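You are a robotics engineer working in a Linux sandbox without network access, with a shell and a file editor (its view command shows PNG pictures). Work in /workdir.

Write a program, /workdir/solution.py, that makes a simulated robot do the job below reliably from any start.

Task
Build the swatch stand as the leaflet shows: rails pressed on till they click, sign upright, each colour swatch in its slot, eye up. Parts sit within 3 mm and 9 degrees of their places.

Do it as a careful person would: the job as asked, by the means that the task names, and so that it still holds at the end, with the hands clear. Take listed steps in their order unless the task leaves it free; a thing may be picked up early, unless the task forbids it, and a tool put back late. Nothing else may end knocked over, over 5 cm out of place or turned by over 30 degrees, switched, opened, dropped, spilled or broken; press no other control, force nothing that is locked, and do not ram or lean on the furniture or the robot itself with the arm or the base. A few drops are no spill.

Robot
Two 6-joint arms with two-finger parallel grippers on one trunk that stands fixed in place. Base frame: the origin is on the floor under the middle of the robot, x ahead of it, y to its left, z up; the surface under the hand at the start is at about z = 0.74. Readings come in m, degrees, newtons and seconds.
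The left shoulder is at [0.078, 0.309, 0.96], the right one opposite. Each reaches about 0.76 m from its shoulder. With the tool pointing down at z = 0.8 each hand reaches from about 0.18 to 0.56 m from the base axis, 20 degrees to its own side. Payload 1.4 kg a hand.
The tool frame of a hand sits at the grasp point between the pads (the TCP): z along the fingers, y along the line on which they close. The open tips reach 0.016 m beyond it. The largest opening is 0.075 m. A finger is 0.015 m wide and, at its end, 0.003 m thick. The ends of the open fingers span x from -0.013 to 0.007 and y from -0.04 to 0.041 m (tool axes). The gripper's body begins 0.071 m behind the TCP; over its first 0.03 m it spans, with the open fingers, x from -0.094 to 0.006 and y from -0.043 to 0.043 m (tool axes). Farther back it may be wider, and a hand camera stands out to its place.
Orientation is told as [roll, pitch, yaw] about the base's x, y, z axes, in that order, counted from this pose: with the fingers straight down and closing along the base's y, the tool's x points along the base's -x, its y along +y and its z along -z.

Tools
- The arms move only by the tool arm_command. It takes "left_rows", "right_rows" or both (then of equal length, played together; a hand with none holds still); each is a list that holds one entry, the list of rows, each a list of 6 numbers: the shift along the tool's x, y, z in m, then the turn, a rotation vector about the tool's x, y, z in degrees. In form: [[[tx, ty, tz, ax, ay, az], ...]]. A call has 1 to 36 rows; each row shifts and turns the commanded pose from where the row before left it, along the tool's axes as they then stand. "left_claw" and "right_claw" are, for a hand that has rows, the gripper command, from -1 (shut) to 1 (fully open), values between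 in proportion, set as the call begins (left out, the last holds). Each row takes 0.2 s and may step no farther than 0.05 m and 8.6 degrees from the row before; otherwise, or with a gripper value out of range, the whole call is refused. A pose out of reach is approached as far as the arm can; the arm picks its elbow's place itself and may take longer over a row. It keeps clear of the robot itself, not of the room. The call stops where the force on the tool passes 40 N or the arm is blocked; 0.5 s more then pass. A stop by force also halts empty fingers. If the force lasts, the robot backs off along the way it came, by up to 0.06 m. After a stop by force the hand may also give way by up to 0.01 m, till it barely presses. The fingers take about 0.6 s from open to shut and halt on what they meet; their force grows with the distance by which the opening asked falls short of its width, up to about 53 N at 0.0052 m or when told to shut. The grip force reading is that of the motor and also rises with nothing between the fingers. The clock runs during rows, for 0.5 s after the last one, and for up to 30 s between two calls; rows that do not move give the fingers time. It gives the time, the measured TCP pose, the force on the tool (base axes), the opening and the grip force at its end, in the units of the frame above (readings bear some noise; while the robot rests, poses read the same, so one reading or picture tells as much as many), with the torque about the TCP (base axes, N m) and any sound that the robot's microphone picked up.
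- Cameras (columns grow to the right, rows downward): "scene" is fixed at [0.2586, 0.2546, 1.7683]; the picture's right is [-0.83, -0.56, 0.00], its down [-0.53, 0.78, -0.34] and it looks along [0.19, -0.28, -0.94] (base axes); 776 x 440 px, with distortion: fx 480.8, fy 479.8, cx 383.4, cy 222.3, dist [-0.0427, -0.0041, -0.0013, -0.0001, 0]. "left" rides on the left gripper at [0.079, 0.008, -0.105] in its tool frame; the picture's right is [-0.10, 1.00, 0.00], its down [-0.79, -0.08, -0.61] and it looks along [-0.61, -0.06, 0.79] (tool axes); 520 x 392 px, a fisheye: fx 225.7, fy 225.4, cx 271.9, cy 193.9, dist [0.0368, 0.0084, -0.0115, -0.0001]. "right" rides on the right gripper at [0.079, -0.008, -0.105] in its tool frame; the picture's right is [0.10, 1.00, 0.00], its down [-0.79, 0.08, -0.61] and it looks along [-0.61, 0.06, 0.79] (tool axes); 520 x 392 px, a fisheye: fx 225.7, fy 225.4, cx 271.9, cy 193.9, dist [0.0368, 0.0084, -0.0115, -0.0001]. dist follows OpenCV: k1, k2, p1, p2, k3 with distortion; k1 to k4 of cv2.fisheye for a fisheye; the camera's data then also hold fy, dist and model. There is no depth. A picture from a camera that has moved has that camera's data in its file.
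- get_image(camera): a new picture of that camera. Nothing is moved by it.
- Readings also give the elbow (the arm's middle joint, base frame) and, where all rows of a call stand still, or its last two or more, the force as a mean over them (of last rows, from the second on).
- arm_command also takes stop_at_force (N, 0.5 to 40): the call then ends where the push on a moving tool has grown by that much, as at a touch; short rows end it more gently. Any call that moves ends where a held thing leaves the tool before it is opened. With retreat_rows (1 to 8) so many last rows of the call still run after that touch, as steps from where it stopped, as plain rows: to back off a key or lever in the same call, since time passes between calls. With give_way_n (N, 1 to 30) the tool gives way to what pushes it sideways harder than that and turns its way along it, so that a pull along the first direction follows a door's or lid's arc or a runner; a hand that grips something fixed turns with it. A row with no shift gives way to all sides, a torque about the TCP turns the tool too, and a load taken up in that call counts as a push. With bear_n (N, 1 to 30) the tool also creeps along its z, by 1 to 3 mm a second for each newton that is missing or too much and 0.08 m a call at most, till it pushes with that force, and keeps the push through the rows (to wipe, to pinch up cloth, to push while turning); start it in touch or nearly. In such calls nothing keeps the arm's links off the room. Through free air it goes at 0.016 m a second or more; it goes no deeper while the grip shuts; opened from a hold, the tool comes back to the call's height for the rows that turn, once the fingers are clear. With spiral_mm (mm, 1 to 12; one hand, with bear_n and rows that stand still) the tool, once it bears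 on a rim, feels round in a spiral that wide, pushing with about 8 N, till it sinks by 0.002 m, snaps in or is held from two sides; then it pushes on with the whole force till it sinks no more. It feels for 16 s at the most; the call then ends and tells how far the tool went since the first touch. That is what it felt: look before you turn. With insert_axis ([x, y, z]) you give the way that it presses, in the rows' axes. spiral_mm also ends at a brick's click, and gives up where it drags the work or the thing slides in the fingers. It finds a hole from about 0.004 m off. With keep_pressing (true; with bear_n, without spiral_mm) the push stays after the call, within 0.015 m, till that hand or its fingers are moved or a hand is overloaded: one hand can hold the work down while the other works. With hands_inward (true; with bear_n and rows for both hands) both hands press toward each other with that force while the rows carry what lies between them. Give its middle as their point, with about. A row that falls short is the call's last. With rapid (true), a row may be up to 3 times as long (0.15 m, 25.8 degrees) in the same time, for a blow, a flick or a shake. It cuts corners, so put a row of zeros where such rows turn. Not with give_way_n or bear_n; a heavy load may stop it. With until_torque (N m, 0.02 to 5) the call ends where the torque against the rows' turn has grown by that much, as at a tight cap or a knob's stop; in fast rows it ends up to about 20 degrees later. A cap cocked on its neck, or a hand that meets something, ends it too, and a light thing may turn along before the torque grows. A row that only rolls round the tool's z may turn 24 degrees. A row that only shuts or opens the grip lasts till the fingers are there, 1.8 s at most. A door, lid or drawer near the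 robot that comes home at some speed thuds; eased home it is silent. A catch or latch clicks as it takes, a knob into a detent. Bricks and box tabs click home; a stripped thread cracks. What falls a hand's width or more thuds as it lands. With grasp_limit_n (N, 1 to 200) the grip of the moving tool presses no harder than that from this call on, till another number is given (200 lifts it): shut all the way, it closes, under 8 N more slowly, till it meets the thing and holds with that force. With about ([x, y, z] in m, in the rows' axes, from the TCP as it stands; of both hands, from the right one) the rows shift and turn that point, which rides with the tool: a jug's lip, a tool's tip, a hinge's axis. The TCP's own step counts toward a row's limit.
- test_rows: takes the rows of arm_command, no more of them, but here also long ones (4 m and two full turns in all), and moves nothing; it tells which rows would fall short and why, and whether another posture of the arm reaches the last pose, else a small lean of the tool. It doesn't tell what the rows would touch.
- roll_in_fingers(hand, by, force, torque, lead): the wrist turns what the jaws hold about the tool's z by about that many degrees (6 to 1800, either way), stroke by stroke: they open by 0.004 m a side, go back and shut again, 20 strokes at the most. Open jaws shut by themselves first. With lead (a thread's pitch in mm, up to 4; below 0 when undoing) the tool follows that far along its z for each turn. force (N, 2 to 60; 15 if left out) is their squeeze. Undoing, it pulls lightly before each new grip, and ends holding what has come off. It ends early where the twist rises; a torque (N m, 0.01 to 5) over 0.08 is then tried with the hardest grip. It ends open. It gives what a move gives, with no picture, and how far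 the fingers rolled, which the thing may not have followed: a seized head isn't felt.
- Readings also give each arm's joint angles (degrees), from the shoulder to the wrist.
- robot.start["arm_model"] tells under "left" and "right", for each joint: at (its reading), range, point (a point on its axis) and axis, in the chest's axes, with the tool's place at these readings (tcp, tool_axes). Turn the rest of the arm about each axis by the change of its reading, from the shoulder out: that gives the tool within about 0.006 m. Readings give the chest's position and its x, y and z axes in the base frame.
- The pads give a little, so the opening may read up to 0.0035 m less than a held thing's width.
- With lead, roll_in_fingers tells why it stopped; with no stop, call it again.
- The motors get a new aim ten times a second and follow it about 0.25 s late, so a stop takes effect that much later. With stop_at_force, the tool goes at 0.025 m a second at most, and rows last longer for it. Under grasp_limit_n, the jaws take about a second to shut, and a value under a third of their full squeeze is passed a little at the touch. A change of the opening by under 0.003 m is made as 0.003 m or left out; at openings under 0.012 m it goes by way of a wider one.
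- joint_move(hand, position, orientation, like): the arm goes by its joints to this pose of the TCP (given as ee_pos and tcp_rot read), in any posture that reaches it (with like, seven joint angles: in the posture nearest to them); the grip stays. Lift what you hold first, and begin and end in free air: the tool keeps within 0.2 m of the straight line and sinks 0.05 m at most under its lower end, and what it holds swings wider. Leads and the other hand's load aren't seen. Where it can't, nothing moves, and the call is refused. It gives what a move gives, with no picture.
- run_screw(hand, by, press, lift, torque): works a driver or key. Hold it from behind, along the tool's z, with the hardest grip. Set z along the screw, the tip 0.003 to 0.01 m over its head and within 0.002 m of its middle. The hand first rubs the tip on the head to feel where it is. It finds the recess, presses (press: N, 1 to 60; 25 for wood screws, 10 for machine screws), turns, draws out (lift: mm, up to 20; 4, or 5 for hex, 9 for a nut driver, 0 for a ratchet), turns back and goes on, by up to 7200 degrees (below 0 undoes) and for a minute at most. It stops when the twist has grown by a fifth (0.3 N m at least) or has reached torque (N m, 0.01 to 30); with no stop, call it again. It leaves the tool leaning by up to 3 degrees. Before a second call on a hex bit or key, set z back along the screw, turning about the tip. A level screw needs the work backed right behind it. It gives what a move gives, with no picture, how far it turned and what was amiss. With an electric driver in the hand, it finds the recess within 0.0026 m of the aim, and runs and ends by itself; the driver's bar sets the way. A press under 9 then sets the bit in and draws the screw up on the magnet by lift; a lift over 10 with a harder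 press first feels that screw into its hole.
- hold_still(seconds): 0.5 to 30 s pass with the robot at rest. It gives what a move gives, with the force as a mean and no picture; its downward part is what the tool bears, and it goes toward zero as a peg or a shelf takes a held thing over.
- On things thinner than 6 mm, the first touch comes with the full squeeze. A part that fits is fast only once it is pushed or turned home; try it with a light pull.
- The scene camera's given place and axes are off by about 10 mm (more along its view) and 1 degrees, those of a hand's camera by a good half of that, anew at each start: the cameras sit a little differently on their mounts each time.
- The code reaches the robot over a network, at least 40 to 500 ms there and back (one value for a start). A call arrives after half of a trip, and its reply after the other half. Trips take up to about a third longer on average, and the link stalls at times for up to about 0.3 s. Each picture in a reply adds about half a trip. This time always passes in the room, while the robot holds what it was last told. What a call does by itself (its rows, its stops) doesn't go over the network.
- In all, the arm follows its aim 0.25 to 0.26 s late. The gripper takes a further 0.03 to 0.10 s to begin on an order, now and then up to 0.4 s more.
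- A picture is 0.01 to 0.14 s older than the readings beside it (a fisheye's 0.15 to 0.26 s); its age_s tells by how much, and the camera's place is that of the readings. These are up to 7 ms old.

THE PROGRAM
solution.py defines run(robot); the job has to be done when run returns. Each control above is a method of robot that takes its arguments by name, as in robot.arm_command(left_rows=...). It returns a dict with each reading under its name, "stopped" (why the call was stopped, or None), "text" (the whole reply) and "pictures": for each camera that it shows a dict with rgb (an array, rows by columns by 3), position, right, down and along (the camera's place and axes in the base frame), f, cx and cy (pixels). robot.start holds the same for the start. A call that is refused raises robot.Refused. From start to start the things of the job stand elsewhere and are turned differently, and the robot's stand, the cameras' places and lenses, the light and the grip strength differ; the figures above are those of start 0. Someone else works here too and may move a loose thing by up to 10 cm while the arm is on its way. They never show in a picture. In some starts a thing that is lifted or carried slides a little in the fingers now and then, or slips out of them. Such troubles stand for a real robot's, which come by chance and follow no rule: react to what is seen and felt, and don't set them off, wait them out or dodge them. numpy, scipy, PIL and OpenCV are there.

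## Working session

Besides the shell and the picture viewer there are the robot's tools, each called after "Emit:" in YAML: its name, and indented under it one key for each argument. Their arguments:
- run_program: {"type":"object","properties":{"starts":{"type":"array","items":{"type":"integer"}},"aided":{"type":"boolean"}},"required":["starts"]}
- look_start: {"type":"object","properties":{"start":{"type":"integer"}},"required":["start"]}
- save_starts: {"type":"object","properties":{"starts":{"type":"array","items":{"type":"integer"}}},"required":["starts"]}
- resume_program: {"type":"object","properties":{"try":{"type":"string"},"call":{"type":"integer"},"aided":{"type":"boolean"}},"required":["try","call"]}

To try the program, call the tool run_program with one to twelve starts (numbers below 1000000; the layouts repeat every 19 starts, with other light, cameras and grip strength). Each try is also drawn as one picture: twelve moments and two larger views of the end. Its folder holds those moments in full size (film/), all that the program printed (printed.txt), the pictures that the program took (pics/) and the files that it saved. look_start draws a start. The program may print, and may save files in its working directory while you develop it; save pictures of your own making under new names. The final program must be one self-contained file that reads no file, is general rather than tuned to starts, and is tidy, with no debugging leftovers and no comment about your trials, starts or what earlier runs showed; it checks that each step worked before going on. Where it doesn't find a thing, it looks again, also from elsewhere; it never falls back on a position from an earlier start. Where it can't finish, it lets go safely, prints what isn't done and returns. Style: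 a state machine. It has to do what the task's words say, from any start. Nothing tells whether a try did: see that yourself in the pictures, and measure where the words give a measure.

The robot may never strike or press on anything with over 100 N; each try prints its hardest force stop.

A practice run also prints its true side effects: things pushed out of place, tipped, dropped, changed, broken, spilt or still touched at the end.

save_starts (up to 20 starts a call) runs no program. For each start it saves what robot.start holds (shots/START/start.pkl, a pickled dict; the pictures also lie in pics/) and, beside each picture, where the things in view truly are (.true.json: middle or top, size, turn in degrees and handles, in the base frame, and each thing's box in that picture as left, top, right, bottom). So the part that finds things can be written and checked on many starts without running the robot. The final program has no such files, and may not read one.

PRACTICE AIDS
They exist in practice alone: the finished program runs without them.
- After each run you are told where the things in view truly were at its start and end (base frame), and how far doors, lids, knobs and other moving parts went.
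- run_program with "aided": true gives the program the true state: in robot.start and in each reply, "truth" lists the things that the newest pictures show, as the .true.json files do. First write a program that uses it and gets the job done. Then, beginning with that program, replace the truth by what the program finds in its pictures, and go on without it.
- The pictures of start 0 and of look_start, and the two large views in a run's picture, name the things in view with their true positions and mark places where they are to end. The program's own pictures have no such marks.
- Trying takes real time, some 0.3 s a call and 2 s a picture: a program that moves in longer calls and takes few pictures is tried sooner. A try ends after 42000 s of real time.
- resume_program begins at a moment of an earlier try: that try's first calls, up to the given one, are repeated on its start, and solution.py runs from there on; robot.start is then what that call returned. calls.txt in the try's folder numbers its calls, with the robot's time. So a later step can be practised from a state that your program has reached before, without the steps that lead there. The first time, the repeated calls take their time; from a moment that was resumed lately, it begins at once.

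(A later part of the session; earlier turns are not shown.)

```bash
cd /workdir/runs/003_start0 && ls . pics film && head -c 3500 printed.txt && cat calls.txt | cut -c1-400 | head -12
```

```text
.:
calls.txt
film
film.png
log.pkl
pics
printed.txt
solution.py

film:
00_0s.png
01_2s.png
02_2s.png
03_7s.png
04_13s.png
05_19s.png
06_19s.png
07_24s.png
08_29s.png
09_36s.png
10_36s.png
11_41s.png

pics:
000_left.json
000_left.png
000_right.json
000_right.png
000_scene.json
000_scene.png
002_scene.json
002_scene.png
004_left.json
004_left.png
007_left.json
007_left.png
009_left.json
009_left.png
011_left.json
011_left.png
014_left.json
014_left.png
016_left.json
016_left.png
020_left.json
020_left.png
022_left.json
022_left.png
024_left.json
024_left.png
027_left.json
027_left.png
031_left.json
031_left.png
035_left.json
035_left.png
037_right.json
037_right.png
039_right.json
039_right.png
/workdir/runs/003_start0 ['Refused', 'start']
MOVE right [ 0.3 -0.4  1. ] [0, 0, 0] -> [0.2979, -0.3997, 1.0022] [0.2, 0.2, -0.3] [-3.5, 2.3, -1.1] None [] 0.99
time_s: 1.9
left_ee_pos: [0.2791, 0.4387, 0.9594]
left_tcp_rot: [1.1, 0.7, 0.2]
left_force: [0.1, 0.3, 0.3]
left_moment: [0.01, -0.01, 0.0]
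left_opening: 0.075
left_gripper_force: 0.1
left_joint angles: [-27.1, 5.8, 0.0, 103.2, 71.0, 91.3, -26.9]
left_elbow: [0.102, 0.321, 1.2233]
right_ee_pos: [0.2979, -0.3997, 1.0022]
right_tcp_rot: [0.2, 0.2, -0.3]
right_force: [-3.5, 2.3, -1.1]
right_moment: [-0.04, 0.05, -0.06]
right_opening: 0.075
right_gripper_force: 0.0
right_joint angles: [-19.6, 6.3, 0.0, 92.9, 81.1, 89.9, -19.3]
right_elbow: [0.1058, -0.3161, 1.2221]
right joints allow a turn about the tool's z of: [140.0, -100.0]
chest position: [0.0001, -0.0, 0.9601]
chest axes: [[1.0, 0.0, 0.0], [0.0, 1.0, 0.0], [0.0, 0.0, 1.0]]
dict_keys(['stopped', 'text', 'time_s', 'left_ee_pos', 'left_tcp_rot', 'left_force', 'left_moment', 'left_opening', 'left_gripper_force', 'left_joint angles', 'left_elbow', 'right_ee_pos', 'right_tcp_rot', 'right_force', 'right_moment', 'right_opening', 'right_gripper_force', 'right_joint angles', 'right_elbow', "right joints allow a turn about the tool's z of", 'chest position', 'chest axes', 'truth', 'pictures'])
pic scene 0.78
taken
dict_keys(['stopped', 'text', 'taken', 'truth', 'pictures'])
MOVE left [0.45 0.1  1.  ] [0, 0, 0] -> [0.4109, 0.179, 0.9915] [0.2, -0.6, -0.2] [-2.8, 1.3, -2.0] None [] 1.76
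pic left 0.82
MOVE left [0.55 0.1  0.95] [0, -30, 0] -> [0.5099, 0.1754, 0.9363] [-0.2, -29.5, 0.4] [1.6, -1.2, 2.1] None [] 0.96
pic left 1.0
MOVE left [0.62 0.1  0.92] [0, -30, 0] -> [0.5787, 0.1767, 0.9093] [0.2, -30.5, 0.4] [-9.0, 2.2, -0.8] None [] 0.82
pic left 0.67
MOVE left [ 0.62 -0.05  0.92] [0, -30, 0] -> [0.5764, 0.0475, 0.901] [0.5, -28.9, -0.3] [3.1, -1.2, -0.9] None [] 1.2
pic left 0.72
MOVE left [0.47 0.01 0.9 ] [0, 0, 0] -> [0.4285, 0.1073, 0.8841] [0.5, 0.1, 0.0] [9.2, -5.5, 0.4] None [] 1.16
pic left 1.0
MOVE left [0.47 0.01 0.83] [0, 0, 0] -> [0.4304, 0.108, 0.8207] [0.3, -0.4, 0.1] [0.5, -0.6, 2.0] None [] 0.8
pic left 0.68
MOVE left [0.47 0.01 0.9 ] [0, 0, 0] -> [0.4301, 0.1083, 0.8816] [0.5, -0.1, 0.1] [-0.7, 0.0, -1.6] None [] 0.82
MOVE left [0.52 0.3  0.9 ] [0, 0, 0] -> [0.4785, 0.3955, 0.8897] [0.9, -0.5, 0.2] [-12.4, -2.7, -2.1] None [] 1.57
pic left 1.04
MOVE left [0.58 0.3  0.85] [0, 0, 0] -> [0.524, 0.3977, 0.8418] [0.6, 1.2, 0.0] [1.7, 0.5, -0.2] None [] 0.81
pic left 0.76
MOVE left [0.44  0.305 0.85 ] [0, 0, 0] -> [0.3903, 0.4013, 0.8403] [1.1, -0.6, 0.1] [3.7, 1.0, -1.7] None [] 1.09
pic left 0.83
MOVE left [0.44  0.305 0.815] [0, 0, 0] -> [0.3901, 0.4009, 0.8114] [1.0, -0.3, 0.0] [-4.8, -1.3, 2.6] None [] 0.71
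pic left 0.99
MOVE left [0.44  0.305 0.9  ] [0, 0, 0] -> [0.3884, 0.4021, 0.8906] [0.9, 0.2, 0.1] [5.8, 1.2, -1.0] None [] 0.83
MOVE left [0.44  0.305 0.9  ] [0, 0, 90] -> [0.3881, 0.3982, 0.894] [0.0, -0.1, 89.7] [-8.0, -2.6, -1.9] None [] 2.01
pic left 1.29
MOVE left [0.44  0.305 0.9  ] [0, 0, 0] -> [0.3893, 0.4, 0.8939] [0.3, -0.5, 0.3] [7.9, 1.9, 1.2] None [] 1.91
MOVE left [0.44  0.305 0.9  ] [0, 0, -90] -> [0.3889, 0.3995, 0.8929] [0.0, 0.0, -89.4] [-3.1, -1.1, -1.3] None [] 1.93
pic left 1.26
MOVE right [ 0.5  -0.3   0.95] [0, 0, 0] -> [0.4735, -0.314, 0.955] [0.0, -0.5, 0.0] [14.2, 0.4, 3.1] None [] 1.5
pic right 0.78
MOVE right [ 0.55 -0.3   0.9 ] [0, 0, 0] -> [0.4966, -0.3129, 0.9306] [0.0, -0.6, 0.2] [-5.1 1.9 s arm_command
2 2.0 s get_image
3 5.0 s arm_command
4 5.2 s get_image
5 7.1 s arm_command
6 7.2 s get_image
7 8.7 s arm_command
8 8.9 s get_image
9 10.9 s arm_command
10 11.2 s get_image
11 13.2 s arm_command
12 13.4 s get_image
```

View /workdir/runs/003_start0/film.png

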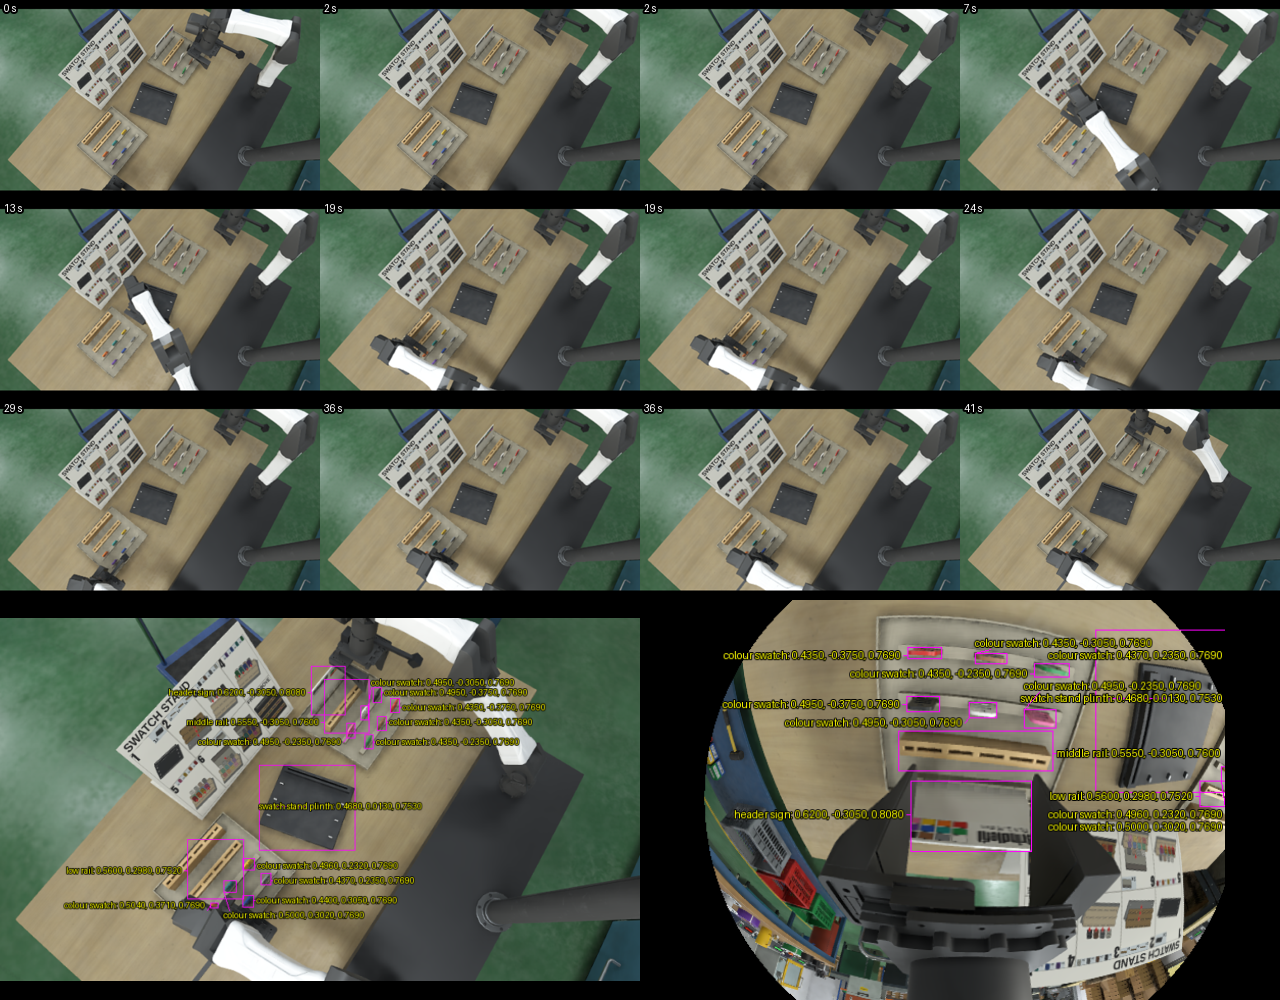

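```bash
cd /workdir && cat > mont.py <<'E'
import sys,cv2,numpy as np,os
# usage: mont.py out scale cols files...   (hand pictures are turned by 180 degrees)
out,sc,cols=sys.argv[1],float(sys.argv[2]),int(sys.argv[3])
ims=[]
for f in sys.argv[4:]:
    im=cv2.imread(f)
    if im.shape[1]==520: im=im[::-1,::-1]
    im=cv2.resize(im,None,fx=sc,fy=sc,interpolation=cv2.INTER_CUBIC)
    cv2.putText(im,os.path.basename(f)[:-4],(5,18),0,0.6,(0,255,255),2);ims.append(im)
h=max(i.shape[0] for i in ims);w=max(i.shape[1] for i in ims)
ims=[np.pad(i,((0,h-i.shape[0]),(0,w-i.shape[1]),(0,0))) for i in ims]
while len(ims)%cols: ims.append(ims[0]*0)
cv2.imwrite(out,np.vstack([np.hstack(ims[k:k+cols]) for k in range(0,len(ims),cols)]))
E
P=runs/003_start0/pics; python3 mont.py v/a.png 1.6 2 $P/009_left.png $P/011_left.png $P/014_left.png $P/016_left.png;  python3 mont.py v/b.png 1.6 2 $P/022_left.png $P/027_left.png $P/031_left.png $P/039_right.png
```

```text
(no output)
```

View /workdir/v/a.png

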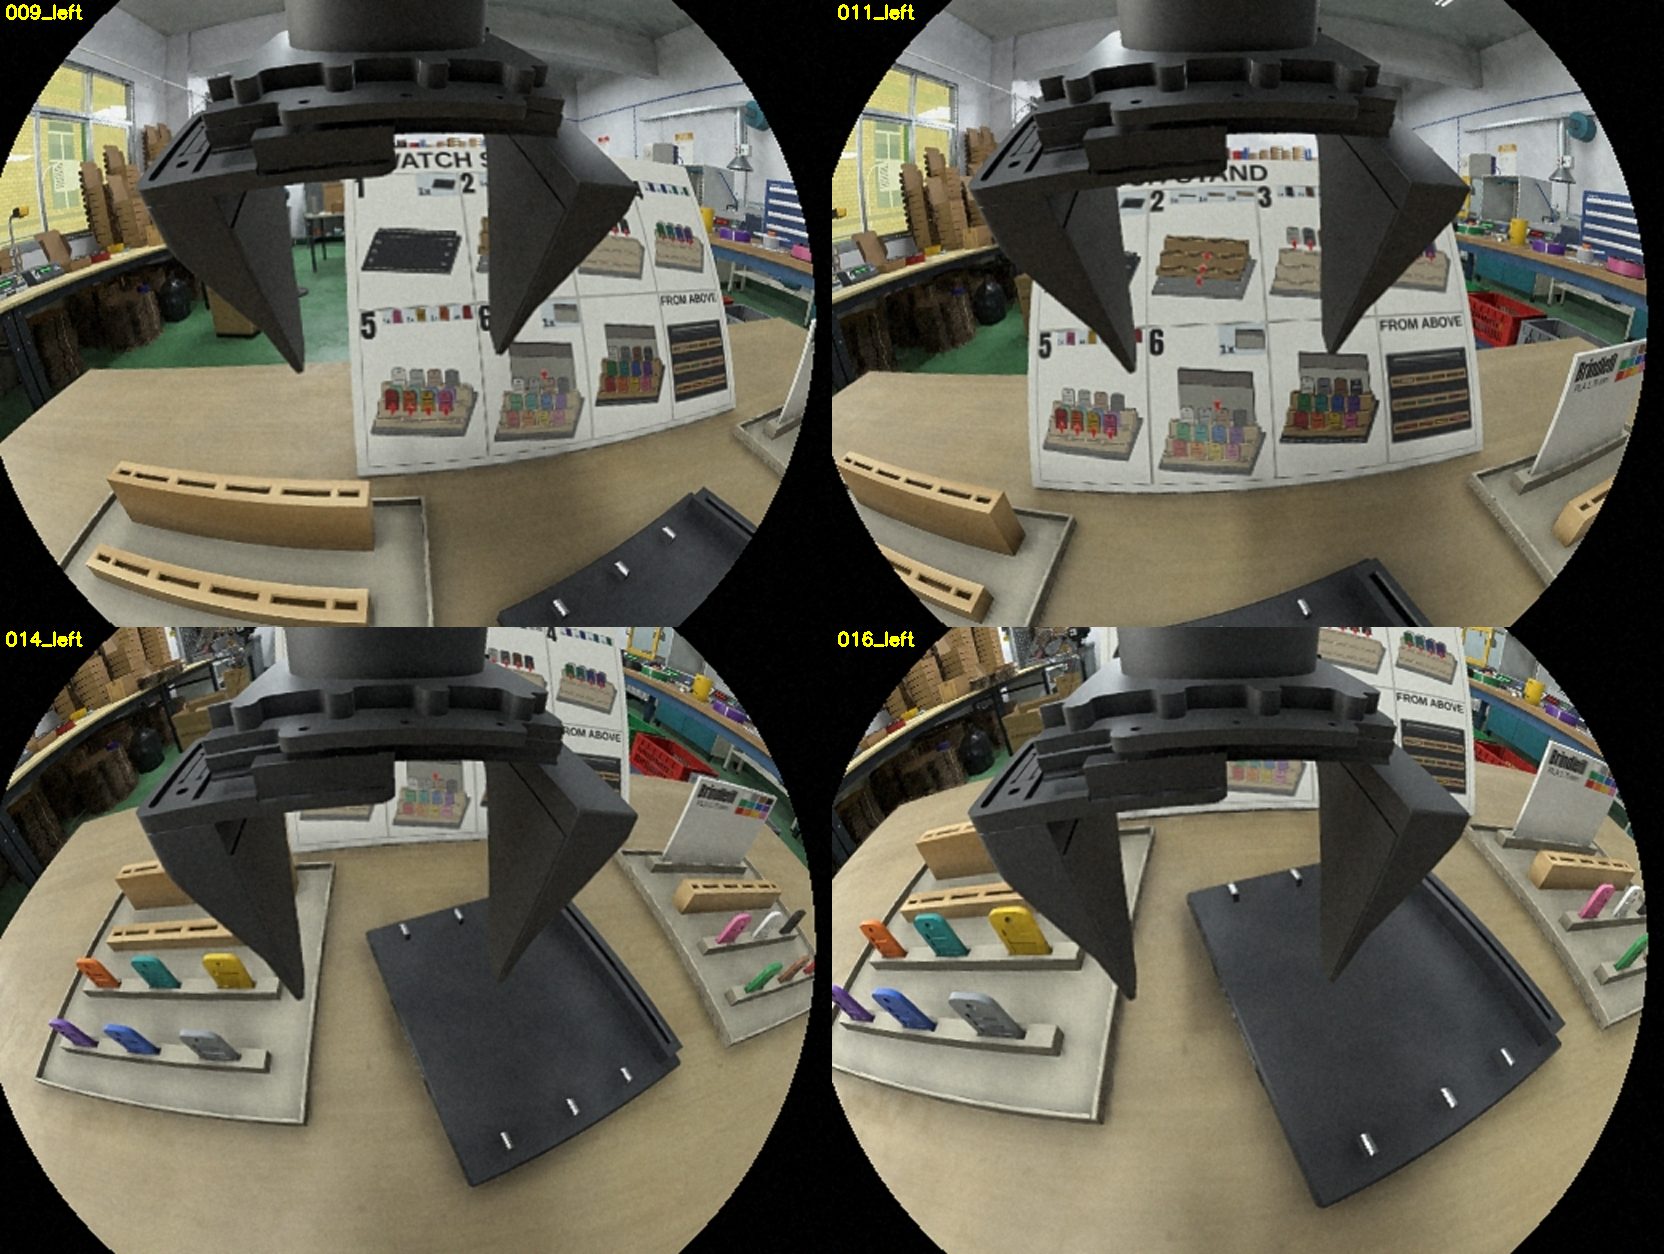

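View /workdir/v/b.png

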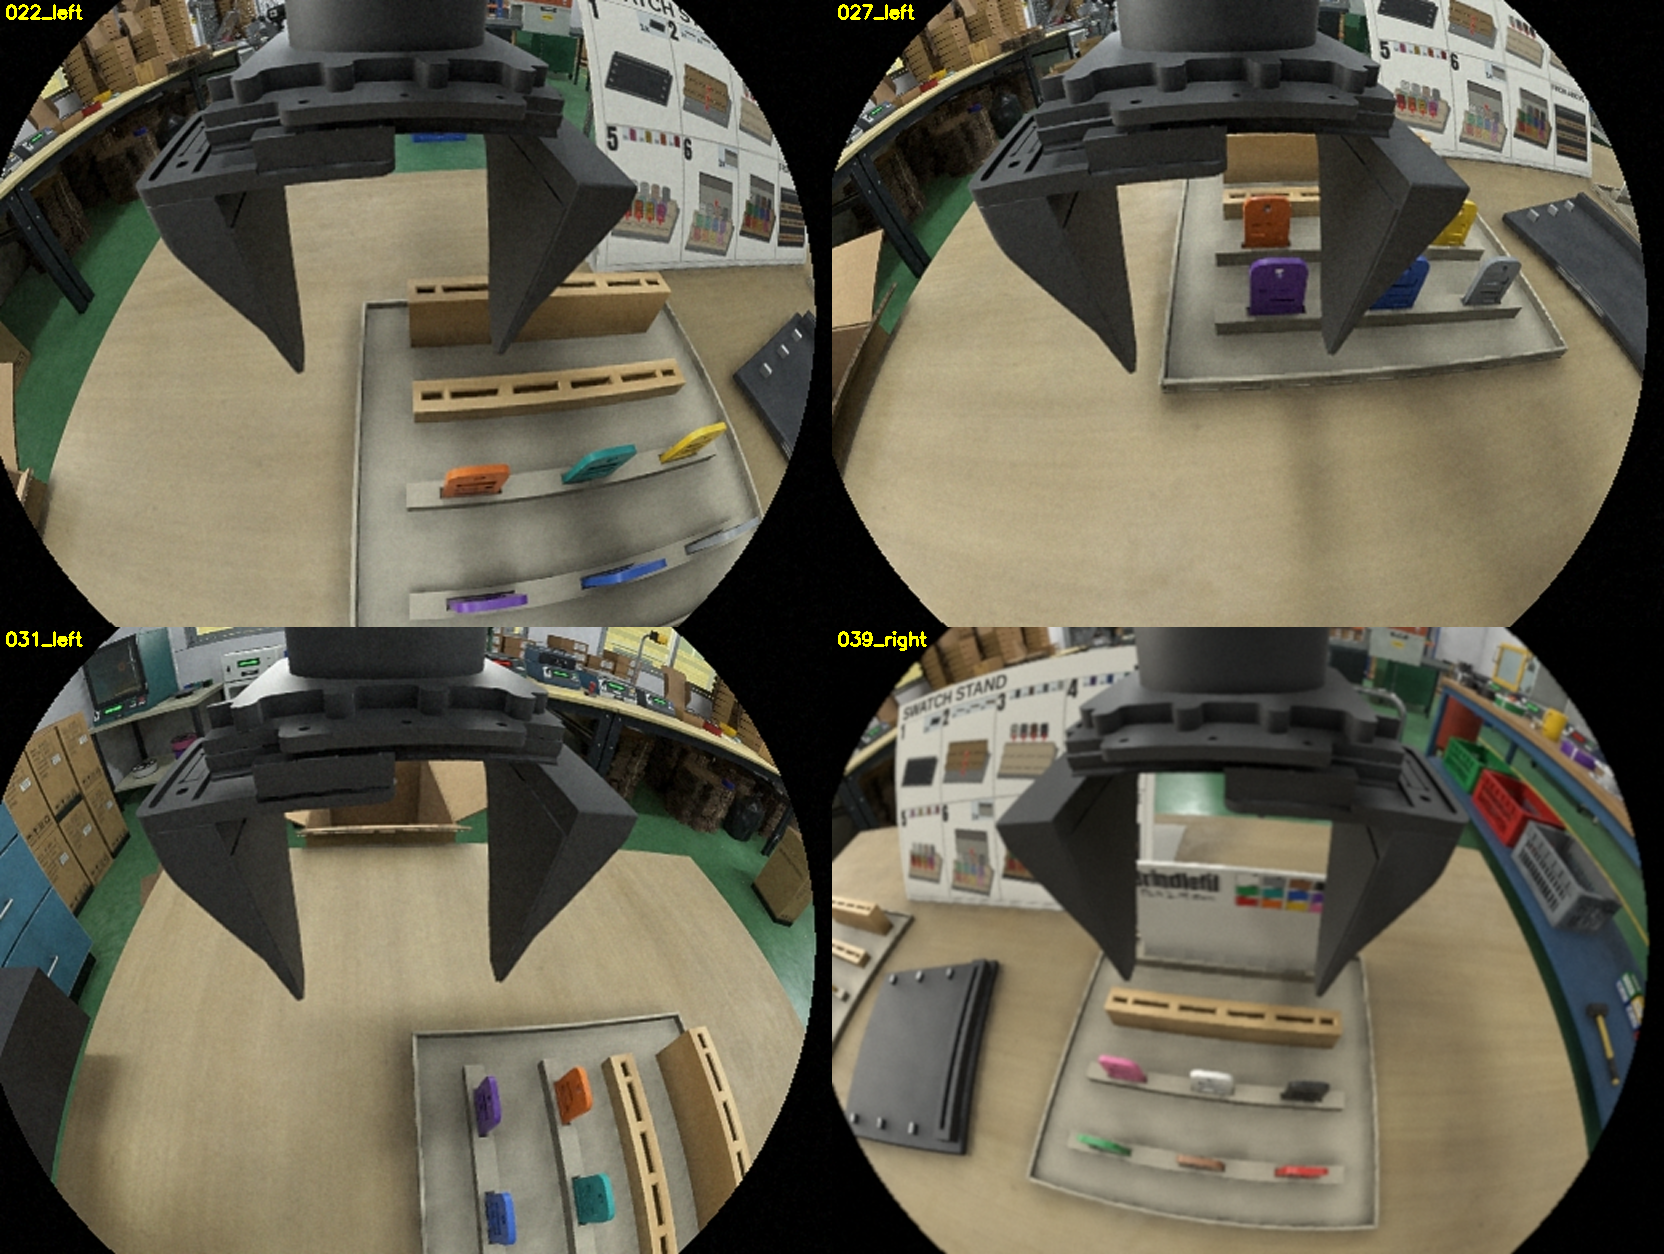

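```bash
cd /workdir && cat > k0.py <<'E'
import pickle,numpy as np
from scipy.spatial.transform import Rotation as Rot
np.set_printoptions(precision=4,suppress=True,linewidth=150)
for st in (0,1,5,9):
  s=pickle.load(open(f'shots/{st}/start.pkl','rb'))
  for h in('left','right'):
    m=s['arm_model'][h]
    def fk(q):
        T=np.eye(4);pts=[];ax=[]
        for a,p,q0,qi in zip(m['axis'],m['point'],m['at'],q):
            a=np.array(a);p=np.array(p)
            pts.append(T[:3,:3]@p+T[:3,3]);ax.append(T[:3,:3]@a)
            if np.linalg.norm(a)<.5: continue
            R=Rot.from_rotvec(a/np.linalg.norm(a)*np.radians(qi-q0)).as_matrix()
            M=np.eye(4);M[:3,:3]=R;M[:3,3]=p-R@p;T=T@M
        return np.array(pts),np.array(ax),T[:3,:3]@np.array(m['tcp'])+T[:3,3],T[:3,:3]@np.array(m['tool_axes']).T
    p,a,t,R=fk([0,0,0,90,90,90,0])
    if st==0: print(h);print(np.hstack([p,a]));print(R)
    print(t,p[4],p[5],p[6])
E
python3 k0.py; tail -c 1500 runs/003_start0/printed.txt; python3 - <<'E'
import pickle
L=pickle.load(open('/workdir/runs/003_start0/log.pkl','rb'))
print(L[2]['text'])
print(L[3]['truth'][:2])
E
```

```text
left
[[ 0.06    0.3    -0.0409  0.      0.     -1.    ]
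 [ 0.08    0.3    -0.      0.0001  1.      0.    ]
 [ 0.08    0.3    -0.      0.      0.      0.    ]
 [ 0.08    0.3     0.264   0.0001  1.     -0.    ]
 [ 0.325   0.3     0.3241  0.0001  1.     -0.    ]
 [ 0.3644  0.3     0.25    1.     -0.0001  0.    ]
 [ 0.3249  0.3     0.2148  0.      0.      1.    ]]
[[-1.      0.0001 -0.    ]
 [ 0.0001  1.     -0.    ]
 [-0.      0.     -1.    ]]
[0.281  0.3    0.0837] [0.325  0.3    0.3241] [0.3644 0.3    0.25  ] [0.3249 0.3    0.2148]
right
[[ 0.06   -0.3    -0.0409  0.      0.      1.    ]
 [ 0.08   -0.3     0.      0.      1.      0.    ]
 [ 0.08   -0.3     0.      0.      0.      0.    ]
 [ 0.08   -0.3     0.264   0.      1.      0.    ]
 [ 0.3251 -0.3     0.324   0.      1.     -0.    ]
 [ 0.3645 -0.3001  0.25   -1.      0.     -0.0001]
 [ 0.325  -0.3     0.2147 -0.      0.     -1.    ]]
[[-1. -0. -0.]
 [-0.  1.  0.]
 [-0.  0. -1.]]
[ 0.2811 -0.3     0.0837] [ 0.3251 -0.3     0.324 ] [ 0.3645 -0.3001  0.25  ] [ 0.325  -0.3     0.2147]
[0.281  0.3    0.0837] [0.325  0.3    0.3239] [0.3645 0.3    0.25  ] [0.325  0.3    0.2147]
[ 0.281  -0.3     0.0837] [ 0.325 -0.3    0.324] [ 0.3645 -0.3     0.2501] [ 0.325  -0.3     0.2147]
[0.281  0.3    0.0837] [0.3251 0.3    0.3239] [0.3645 0.3    0.25  ] [0.325  0.3    0.2147]
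[ 0.281  -0.3     0.0838] [ 0.325  -0.3     0.3241] [ 0.3645 -0.3     0.25  ] [ 0.325  -0.3     0.2147]
[0.281  0.3    0.0837] [0.3251 0.3    0.324 ] [0.3645 0.3    0.25  ] [0.325  0.3    0.2147]
[ 0.281  -0.2999  0.0837] [ 0.325 -0.3    0.324] [ 0.3645 -0.3     0.25  ] [ 0.325  -0.2999  0.2147]
E left [0.47 0.01 0.83] [0, 0, 0] -> [0.4304, 0.108, 0.8207] [0.3, -0.4, 0.1] [0.5, -0.6, 2.0] None [] 0.8
pic left 0.68
MOVE left [0.47 0.01 0.9 ] [0, 0, 0] -> [0.4301, 0.1083, 0.8816] [0.5, -0.1, 0.1] [-0.7, 0.0, -1.6] None [] 0.82
MOVE left [0.52 0.3  0.9 ] [0, 0, 0] -> [0.4785, 0.3955, 0.8897] [0.9, -0.5, 0.2] [-12.4, -2.7, -2.1] None [] 1.57
pic left 1.04
MOVE left [0.58 0.3  0.85] [0, 0, 0] -> [0.524, 0.3977, 0.8418] [0.6, 1.2, 0.0] [1.7, 0.5, -0.2] None [] 0.81
pic left 0.76
MOVE left [0.44  0.305 0.85 ] [0, 0, 0] -> [0.3903, 0.4013, 0.8403] [1.1, -0.6, 0.1] [3.7, 1.0, -1.7] None [] 1.09
pic left 0.83
MOVE left [0.44  0.305 0.815] [0, 0, 0] -> [0.3901, 0.4009, 0.8114] [1.0, -0.3, 0.0] [-4.8, -1.3, 2.6] None [] 0.71
pic left 0.99
MOVE left [0.44  0.305 0.9  ] [0, 0, 0] -> [0.3884, 0.4021, 0.8906] [0.9, 0.2, 0.1] [5.8, 1.2, -1.0] None [] 0.83
MOVE left [0.44  0.305 0.9  ] [0, 0, 90] -> [0.3881, 0.3982, 0.894] [0.0, -0.1, 89.7] [-8.0, -2.6, -1.9] None [] 2.01
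pic left 1.29
MOVE left [0.44  0.305 0.9  ] [0, 0, 0] -> [0.3893, 0.4, 0.8939] [0.3, -0.5, 0.3] [7.9, 1.9, 1.2] None [] 1.91
MOVE left [0.44  0.305 0.9  ] [0, 0, -90] -> [0.3889, 0.3995, 0.8929] [0.0, 0.0, -89.4] [-3.1, -1.1, -1.3] None [] 1.93
pic left 1.26
MOVE right [ 0.5  -0.3   0.95] [0, 0, 0] -> [0.4735, -0.314, 0.955] [0.0, -0.5, 0.0] [14.2, 0.4, 3.1] None [] 1.5
pic right 0.78
MOVE right [ 0.55 -0.3   0.9 ] [0, 0, 0] -> [0.4966, -0.3129, 0.9306] [0.0, -0.6, 0.2] [-5.8, -0.6, -1.7] None [] 0.78
pic right 0.77
time_s: 5.0
left_ee_pos: [0.4109, 0.179, 0.9915]
left_tcp_rot: [0.2, -0.6, -0.2]
left_force: [-2.8, 1.3, -2.0]
left_moment: [0.01, -0.06, 0.0]
left_opening: 0.075
left_gripper_force: 0.0
left_joint angles: [17.2, 33.1, 0.0, 59.1, 87.4, 90.3, 17.0]
left_elbow: [0.217, 0.2519, 1.1809]
left hand out of reach, approached as far as the arm can: row 11 (row 11: joint 4 at its end (1 is at the shoulder); short by 0.03 m and 0.0 degrees)
right_ee_pos: [0.2981, -0.3999, 1.0024]
right_tcp_rot: [0.2, 0.2, -0.2]
right_force: [-1.3, 1.9, -1.1]
right_moment: [0.01, 0.05, -0.03]
right_opening: 0.075
right_gripper_force: 0.1
right_joint angles: [-19.5, 6.3, 0.0, 92.8, 81.1, 89.9, -19.3]
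right_elbow: [0.1058, -0.3161, 1.2221]
left joints allow a turn about the tool's z of: [140.0, -100.0]
chest position: [0.0001, -0.0, 0.9601]
chest axes: [[1.0, 0.0, 0.0], [0.0, 1.0, 0.0], [0.0, 0.0, 1.0]]
[{'name': 'swatch stand plinth', 'centre': [0.468, 0.013, 0.753], 'size': [0.21, 0.184, 0.027], 'yaw': -165.0, 'tilt': 0, 'foot_top_z': [0.74, 0.767]}, {'name': 'colour swatch', 'centre': [0.435, -0.375, 0.769], 'size': [0.03, 0.004, 0.05], 'yaw': -90.0, 'tilt': 0, 'foot_top_z': [0.744, 0.794]}]
```

```bash
mkdir -p /workdir/dev && cd /workdir/dev && cat > kin.py <<'E'
import numpy as np
from scipy.spatial.transform import Rotation as Rot
R0=np.diag([-1.,1,-1])
def rx(a): c,s=np.cos(np.radians(a)),np.sin(np.radians(a)); return np.array([[1,0,0],[0,c,-s],[0,s,c]])
def ry(a): c,s=np.cos(np.radians(a)),np.sin(np.radians(a)); return np.array([[c,0,s],[0,1,0],[-s,0,c]])
def rz(a): c,s=np.cos(np.radians(a)),np.sin(np.radians(a)); return np.array([[c,-s,0],[s,c,0],[0,0,1]])
def rmat(rpy): return rz(rpy[2])@ry(rpy[1])@rx(rpy[0])@R0
def pose(R,p):
    T=np.eye(4);T[:3,:3]=R;T[:3,3]=p;return T
def inv(T): return pose(T[:3,:3].T,-T[:3,:3].T@T[:3,3])
SIDE={'left':1,'right':-1}
UP,FORE,FOFF,LINK=0.264,np.hypot(.245,.06),np.degrees(np.arctan2(.06,.245)),0.074
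WT=np.array([0.044,0,0.1663])
def canon(h,q):
    s=SIDE[h];return np.array([-s*q[0],q[1],q[3],q[4],s*(q[5]-90),s*q[6]])
def fk(h,c):
    A=rz(c[0]);z=np.array([0,0,1.])
    p=np.array([.06,.3*SIDE[h],.96])+A@(np.array([.02,0,0])+ry(c[1])@z*UP+ry(c[1]+c[2]-FOFF)@z*FORE+ry(c[1]+c[2]+c[3])@z*LINK)
    R=A@ry(c[1]+c[2]+c[3]-180)@rx(c[4])@rz(c[5])@R0
    return pose(R,p+R@WT)
def ik(h,T):
    R=T[:3,:3];W=T[:3,3]-R@WT-np.array([.06,.3*SIDE[h],.96])
    az=np.degrees(np.arctan2(W[1],W[0]));M=rz(-az)@R@R0
    b=np.degrees(np.arcsin(np.clip(-M[1,2],-1,1)));a=np.degrees(np.arctan2(M[0,2],M[2,2]));ro=np.degrees(np.arctan2(M[1,0],M[1,1]))
    r=np.hypot(W[0],W[1])-.02+LINK*np.sin(np.radians(a));z=W[2]+LINK*np.cos(np.radians(a))
    d=np.hypot(r,z);slack=UP+FORE-d
    e=np.degrees(np.arccos(np.clip((d*d-UP**2-FORE**2)/(2*UP*FORE),-1,1)))
    q2=np.degrees(np.arctan2(r,z)-np.arctan2(FORE*np.sin(np.radians(e)),UP+FORE*np.cos(np.radians(e))))
    c=np.array([az,q2,e+FOFF,a+180-q2-e-FOFF,b,ro])
    return c,slack
def margin(h,T):
    c,sl=ik(h,T)
    return min(sl*1000,88-abs(c[3]),88-abs(c[4]),118-abs(c[5]),175-c[2],118-c[1],c[1]+88)
E
cat > k1.py <<'E'
from kin import *
import pickle
np.set_printoptions(precision=3,suppress=True,linewidth=150)
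for r in pickle.load(open('../runs/003_start0/log.pkl','rb'))[-12:]:
    if 'left_ee_pos' in r:
      for h in SIDE:
        T=pose(rmat(r[h+'_tcp_rot']),r[h+'_ee_pos']);c=canon(h,r[h+'_joint angles'])
        print(h,ik(h,T)[0]-c,(fk(h,c)-T)[:3,3]*1000,round(ik(h,T)[1],3))
def best(h,p,m=6):
    # face grip on a thing whose normal is x: least out-of-plane tilt
    for out in range(0,60,1):
        L=[(margin(h,pose(ry(-out)@rx(t)@rz(y)@R0,p)),t,y) for t in range(-60,61,5) for y in(90,-90)]
        L=[l for l in L if l[0]>m]
        if L: return out,min(L,key=lambda l:abs(l[1]))
def flat(h,p,m=6):
    for out in range(0,60,1):
        L=[(round(margin(h,pose(ry(-out)@rz(y)@R0,p))),y) for y in(90,-90)]
        L=[l for l in L if l[0]>m]
        if L: return out,L
for x in(.5,.555,.58,.605,.62,.67,.69):
    print(x,[flat('left',[x,y,.775]) for y in(.23,.3,.38)],best('left',[x,.38,.775]))
print('sign')
for x in(.62,.67):
    for y in(-.205,-.255,-.355):
        print(x,y,flat('right',[x,y,.865]),best('right',[x,y,.865]),best('right',[x,y+.07,.865]),best('right',[x,y-.07,.865]))
E
python3 k1.py
```

```text
left [ 0.012  0.024  0.011  0.021 -0.009 -0.014] [0.227 0.002 0.156] 0.14
right [ 0.042 -0.067  0.059 -0.031  0.056 -0.042] [ 0.01  -0.407 -0.028] 0.118
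left [-0.054  0.092  0.04  -0.07   0.021  0.052] [-0.05   0.297  0.711] 0.112
right [ 0.042 -0.067  0.059 -0.031  0.056 -0.042] [ 0.01  -0.407 -0.028] 0.118
left [-0.025 -0.028  0.088 -0.    -0.008  0.025] [0.337 0.344 0.183] 0.136
right [ 0.024 -0.06   0.051 -0.03   0.055 -0.024] [ 0.01  -0.307 -0.028] 0.118
left [-0.041 -0.112  0.042 -0.089 -0.036  0.042] [-0.373  0.296 -0.415] 0.112
right [ 0.03  -0.039  0.027 -0.028  0.056 -0.03 ] [-0.09  -0.307 -0.028] 0.118
left [ 0.065  0.055 -0.107  0.051 -0.     0.035] [-0.172 -0.427 -0.142] 0.158
right [ 0.037 -0.016 -0.021 -0.002  0.056 -0.037] [-0.19  -0.307 -0.128] 0.118
left [-0.013 -0.025  0.017 -0.006  0.083  0.013] [ 0.065 -0.159 -0.129] 0.158
right [ 0.042 -0.017 -0.067  0.083 -0.085 -0.042] [ 0.125 -0.091 -0.415] 0.021
left [ 0.024 -0.038  0.035 -0.011  0.083 -0.024] [ 0.165 -0.359 -0.129] 0.158
right [-0.025 -0.05   0.105 -0.055  0.018  0.025] [0.091 0.159 0.052] 0.012
0.5 [(0, [(25, 90), (37, -90)]), (0, [(34, 90), (34, -90)]), (0, [(37, 90), (23, -90)])] (0, (np.float64(36.76003543992033), 0, 90))
0.555 [(0, [(25, 90), (24, -90)]), (0, [(27, 90), (27, -90)]), (0, [(23, 90), (24, -90)])] (0, (np.float64(22.8361857477864), 0, 90))
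0.58 [(0, [(13, 90)]), (0, [(11, 90), (11, -90)]), (0, [(12, -90)])] (0, (np.float64(11.954030914192892), 0, -90))
0.605 [(5, [(9, 90)]), (5, [(7, 90), (7, -90)]), (5, [(8, -90)])] (4, (np.float64(6.7052999261928425), 30, 90))
0.62 [(9, [(10, 90)]), (9, [(9, 90), (9, -90)]), (9, [(10, -90)])] (8, (np.float64(6.559085924838004), 5, -90))
0.67 [(21, [(10, 90)]), (21, [(9, 90), (9, -90)]), (21, [(10, -90)])] (20, (np.float64(6.993072276545553), 20, 90))
0.69 [(26, [(10, 90)]), (26, [(9, 90), (9, -90)]), (26, [(9, -90)])] (25, (np.float64(7.224846136727581), 20, 90))
sign
0.62 -0.205 (13, [(8, -90)]) (12, (np.float64(6.042311320692884), 5, -90)) (10, (np.float64(6.463073952837295), 50, 90)) (12, (np.float64(6.241504255599772), 0, -90))
0.62 -0.255 (12, [(7, -90)]) (12, (np.float64(6.580577172193625), 0, -90)) (11, (np.float64(6.288948316158227), 40, 90)) (12, (np.float64(6.241504255599772), 0, 90))
0.62 -0.355 (13, [(11, 90)]) (12, (np.float64(6.467528907801889), 0, 90)) (12, (np.float64(6.3298043063358955), -5, -90)) (11, (np.float64(6.515854188460901), -40, -90))
0.67 -0.205 (25, [(10, -90)]) (24, (np.float64(6.033818596869911), 0, -90)) (24, (np.float64(7.328925597025915), 40, 90)) (24, (np.float64(8.133589972341039), 0, -90))
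0.67 -0.255 (24, [(8, -90)]) (24, (np.float64(8.471811966597631), 0, -90)) (24, (np.float64(6.937574225125198), 25, 90)) (24, (np.float64(8.133589972341039), 0, 90))
0.67 -0.355 (24, [(8, 90)]) (24, (np.float64(8.359047857749324), 0, 90)) (24, (np.float64(7.682955129554747), 0, -90)) (24, (np.float64(7.842873004343498), -30, -90))
```

```bash
cd /workdir && cat > dev/h0.py <<'E'
from kin import *
import pickle,time
np.set_printoptions(precision=2,suppress=True,linewidth=170)
class H:
    def __init__(s,robot):
        s.robot=robot;s.r=robot.start;s.log=[('start',{},robot.start)]
        s.cmd={h:s.T(h) for h in SIDE}
    def T(s,h): return pose(rmat(s.r[h+'_tcp_rot']),s.r[h+'_ee_pos'])
    def call(s,name,**kw):
        r=getattr(s.robot,name)(**kw);s.log.append((name,kw,r))
        if 'time_s' in r: s.r=r
        return r
    def rows(s,A,B,step=.03,turn=6):
        rv=Rot.from_matrix(A[:3,:3].T@B[:3,:3]).as_rotvec();d=B[:3,3]-A[:3,3]
        n=int(max(1,np.ceil(np.linalg.norm(d)/step),np.ceil(np.degrees(np.linalg.norm(rv))/turn)))
        rows=[];R=A[:3,:3]
        for i in range(n):
            rows.append([float(x) for x in(*(R.T@d/n),*np.degrees(rv/n))]);R=R@Rot.from_rotvec(rv/n).as_matrix()
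        return rows
    def go(s,h,*Ts,step=.03,turn=6,rest=0,tag='',**kw):
        rows=[];A=s.cmd[h]
        for T in Ts:
            if margin(h,T)<3: print('UNREACHABLE',T[:3,3],ik(h,T));return
            rows+=s.rows(A,T,step,turn);A=T
        rows+=[[0.]*6]*rest
        for k in range(0,len(rows),36): r=s.call('arm_command',**{h+'_rows':[rows[k:k+36]]},**kw)
        s.cmd[h]=A;s.show(h,tag);return r
    def show(s,h,tag=''):
        r=s.r;M=s.T(h);C=s.cmd[h]
        ex=[l for l in r['text'].split('\n') if not any(l.startswith(k) for k in('time_s','left_','right_','chest','left joints','right joints'))]
        print(len(s.log)-1,tag,h,'cmd',C[:3,3]*1000,'err',(M-C)[:3,3]*1000,np.degrees(Rot.from_matrix(M[:3,:3]@C[:3,:3].T).as_rotvec()),'dq',ik(h,M)[0]-ik(h,C)[0],'F',r[h+'_force'],r[h+'_opening'],r['stopped'] or '',ex or '')
    def pic(s,c): return s.call('get_image',camera=c)
    def save(s): pickle.dump(s.log,open('log.pkl','wb'))
def P(x,y,z,yaw=0,pitch=0,roll=0): return pose(rx(roll)@ry(pitch)@rz(yaw)@R0,[x,y,z])
def sh(T,x=0,y=0,z=0):
    T=T.copy();T[:3,3]+=[x,y,z];return T
E
cat > solution.py <<'E'
import sys;sys.path.insert(0,'/workdir/dev')
from h0 import *
def run(robot):
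    s=H(robot)
    try: body(s)
    finally: s.save()
def body(s):
    s.go('right',P(.3,-.4,1.0));s.pic('scene')
    L='left'
    B=P(.42,.06,.83,-30,-10)
    s.go(L,P(.36,.2,.95,-10),B);s.pic(L)
    s.go(L,B,rest=3,tag='rest');s.pic(L)
    for ax in range(3):
        T=B
        for d in [1]*6+[-1]*8+[1]*2:
            T=T.copy();T[ax,3]+=d*.001;s.go(L,T,tag='ax%d'%ax)
            if ax==1: s.pic(L)
    for d in [(.03,0,0),(-.03,0,0),(0,.03,0),(0,-.03,0),(0,0,.03),(0,0,-.02),(0,0,.03),(0,0,.03)]:
        s.go(L,sh(B,*d),B,tag='from'+str(d));s.pic(L)
    for T in [P(.45,.06,.88,0,-10),P(.45,.06,.85,-90,-10),P(.45,.06,.85,-90,-10,-20),P(.48,.03,.86,-120,-15),P(.48,.03,.85,-45,-25),P(.45,.03,.85,20,-15),P(.45,.1,.85,60,-5),P(.40,.05,.82,0,-5),P(.40,.05,.85,-30,-40),P(.5,.08,.85,-30,-15),P(.36,.1,.95,-30,0)]:
        s.go(L,T);s.pic(L)
    for T in [P(.45,.3,.92),P(.5,.3,.86),P(.58,.3,.84,0,-20),P(.62,.3,.84,0,-30),P(.55,.3,.83,90),P(.55,.25,.83,90),P(.6,.3,.83,90,-15),P(.5,.3,.83,90),P(.44,.3,.83,90),P(.44,.3,.83,0),P(.44,.3,.83,-90),P(.5,.3,.83,-90),P(.55,.35,.83,-90),P(.6,.35,.83,-90,-15),P(.3,.4,.95)]:
        s.go(L,T);s.pic(L)
    R='right'
    for T in [P(.42,-.3,.92),P(.5,-.3,.86),P(.5,-.3,.86,0,-25),P(.52,-.3,.84,90),P(.44,-.3,.83,90),P(.44,-.3,.83,0),P(.44,-.3,.83,-90),P(.52,-.3,.84,-90),P(.52,-.3,.92,-90),P(.62,-.3,.92,-90,-25),P(.45,-.2,.92,0,-5),P(.45,-.06,.85,0,-10),P(.45,-.04,.85,90,-10),P(.45,-.04,.85,45,-20),P(.45,-.04,.85,-40,-10),P(.45,-.06,.82,110,-10)]:
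        s.go(R,T);s.pic(R)
E
```

```text
(no output)
```

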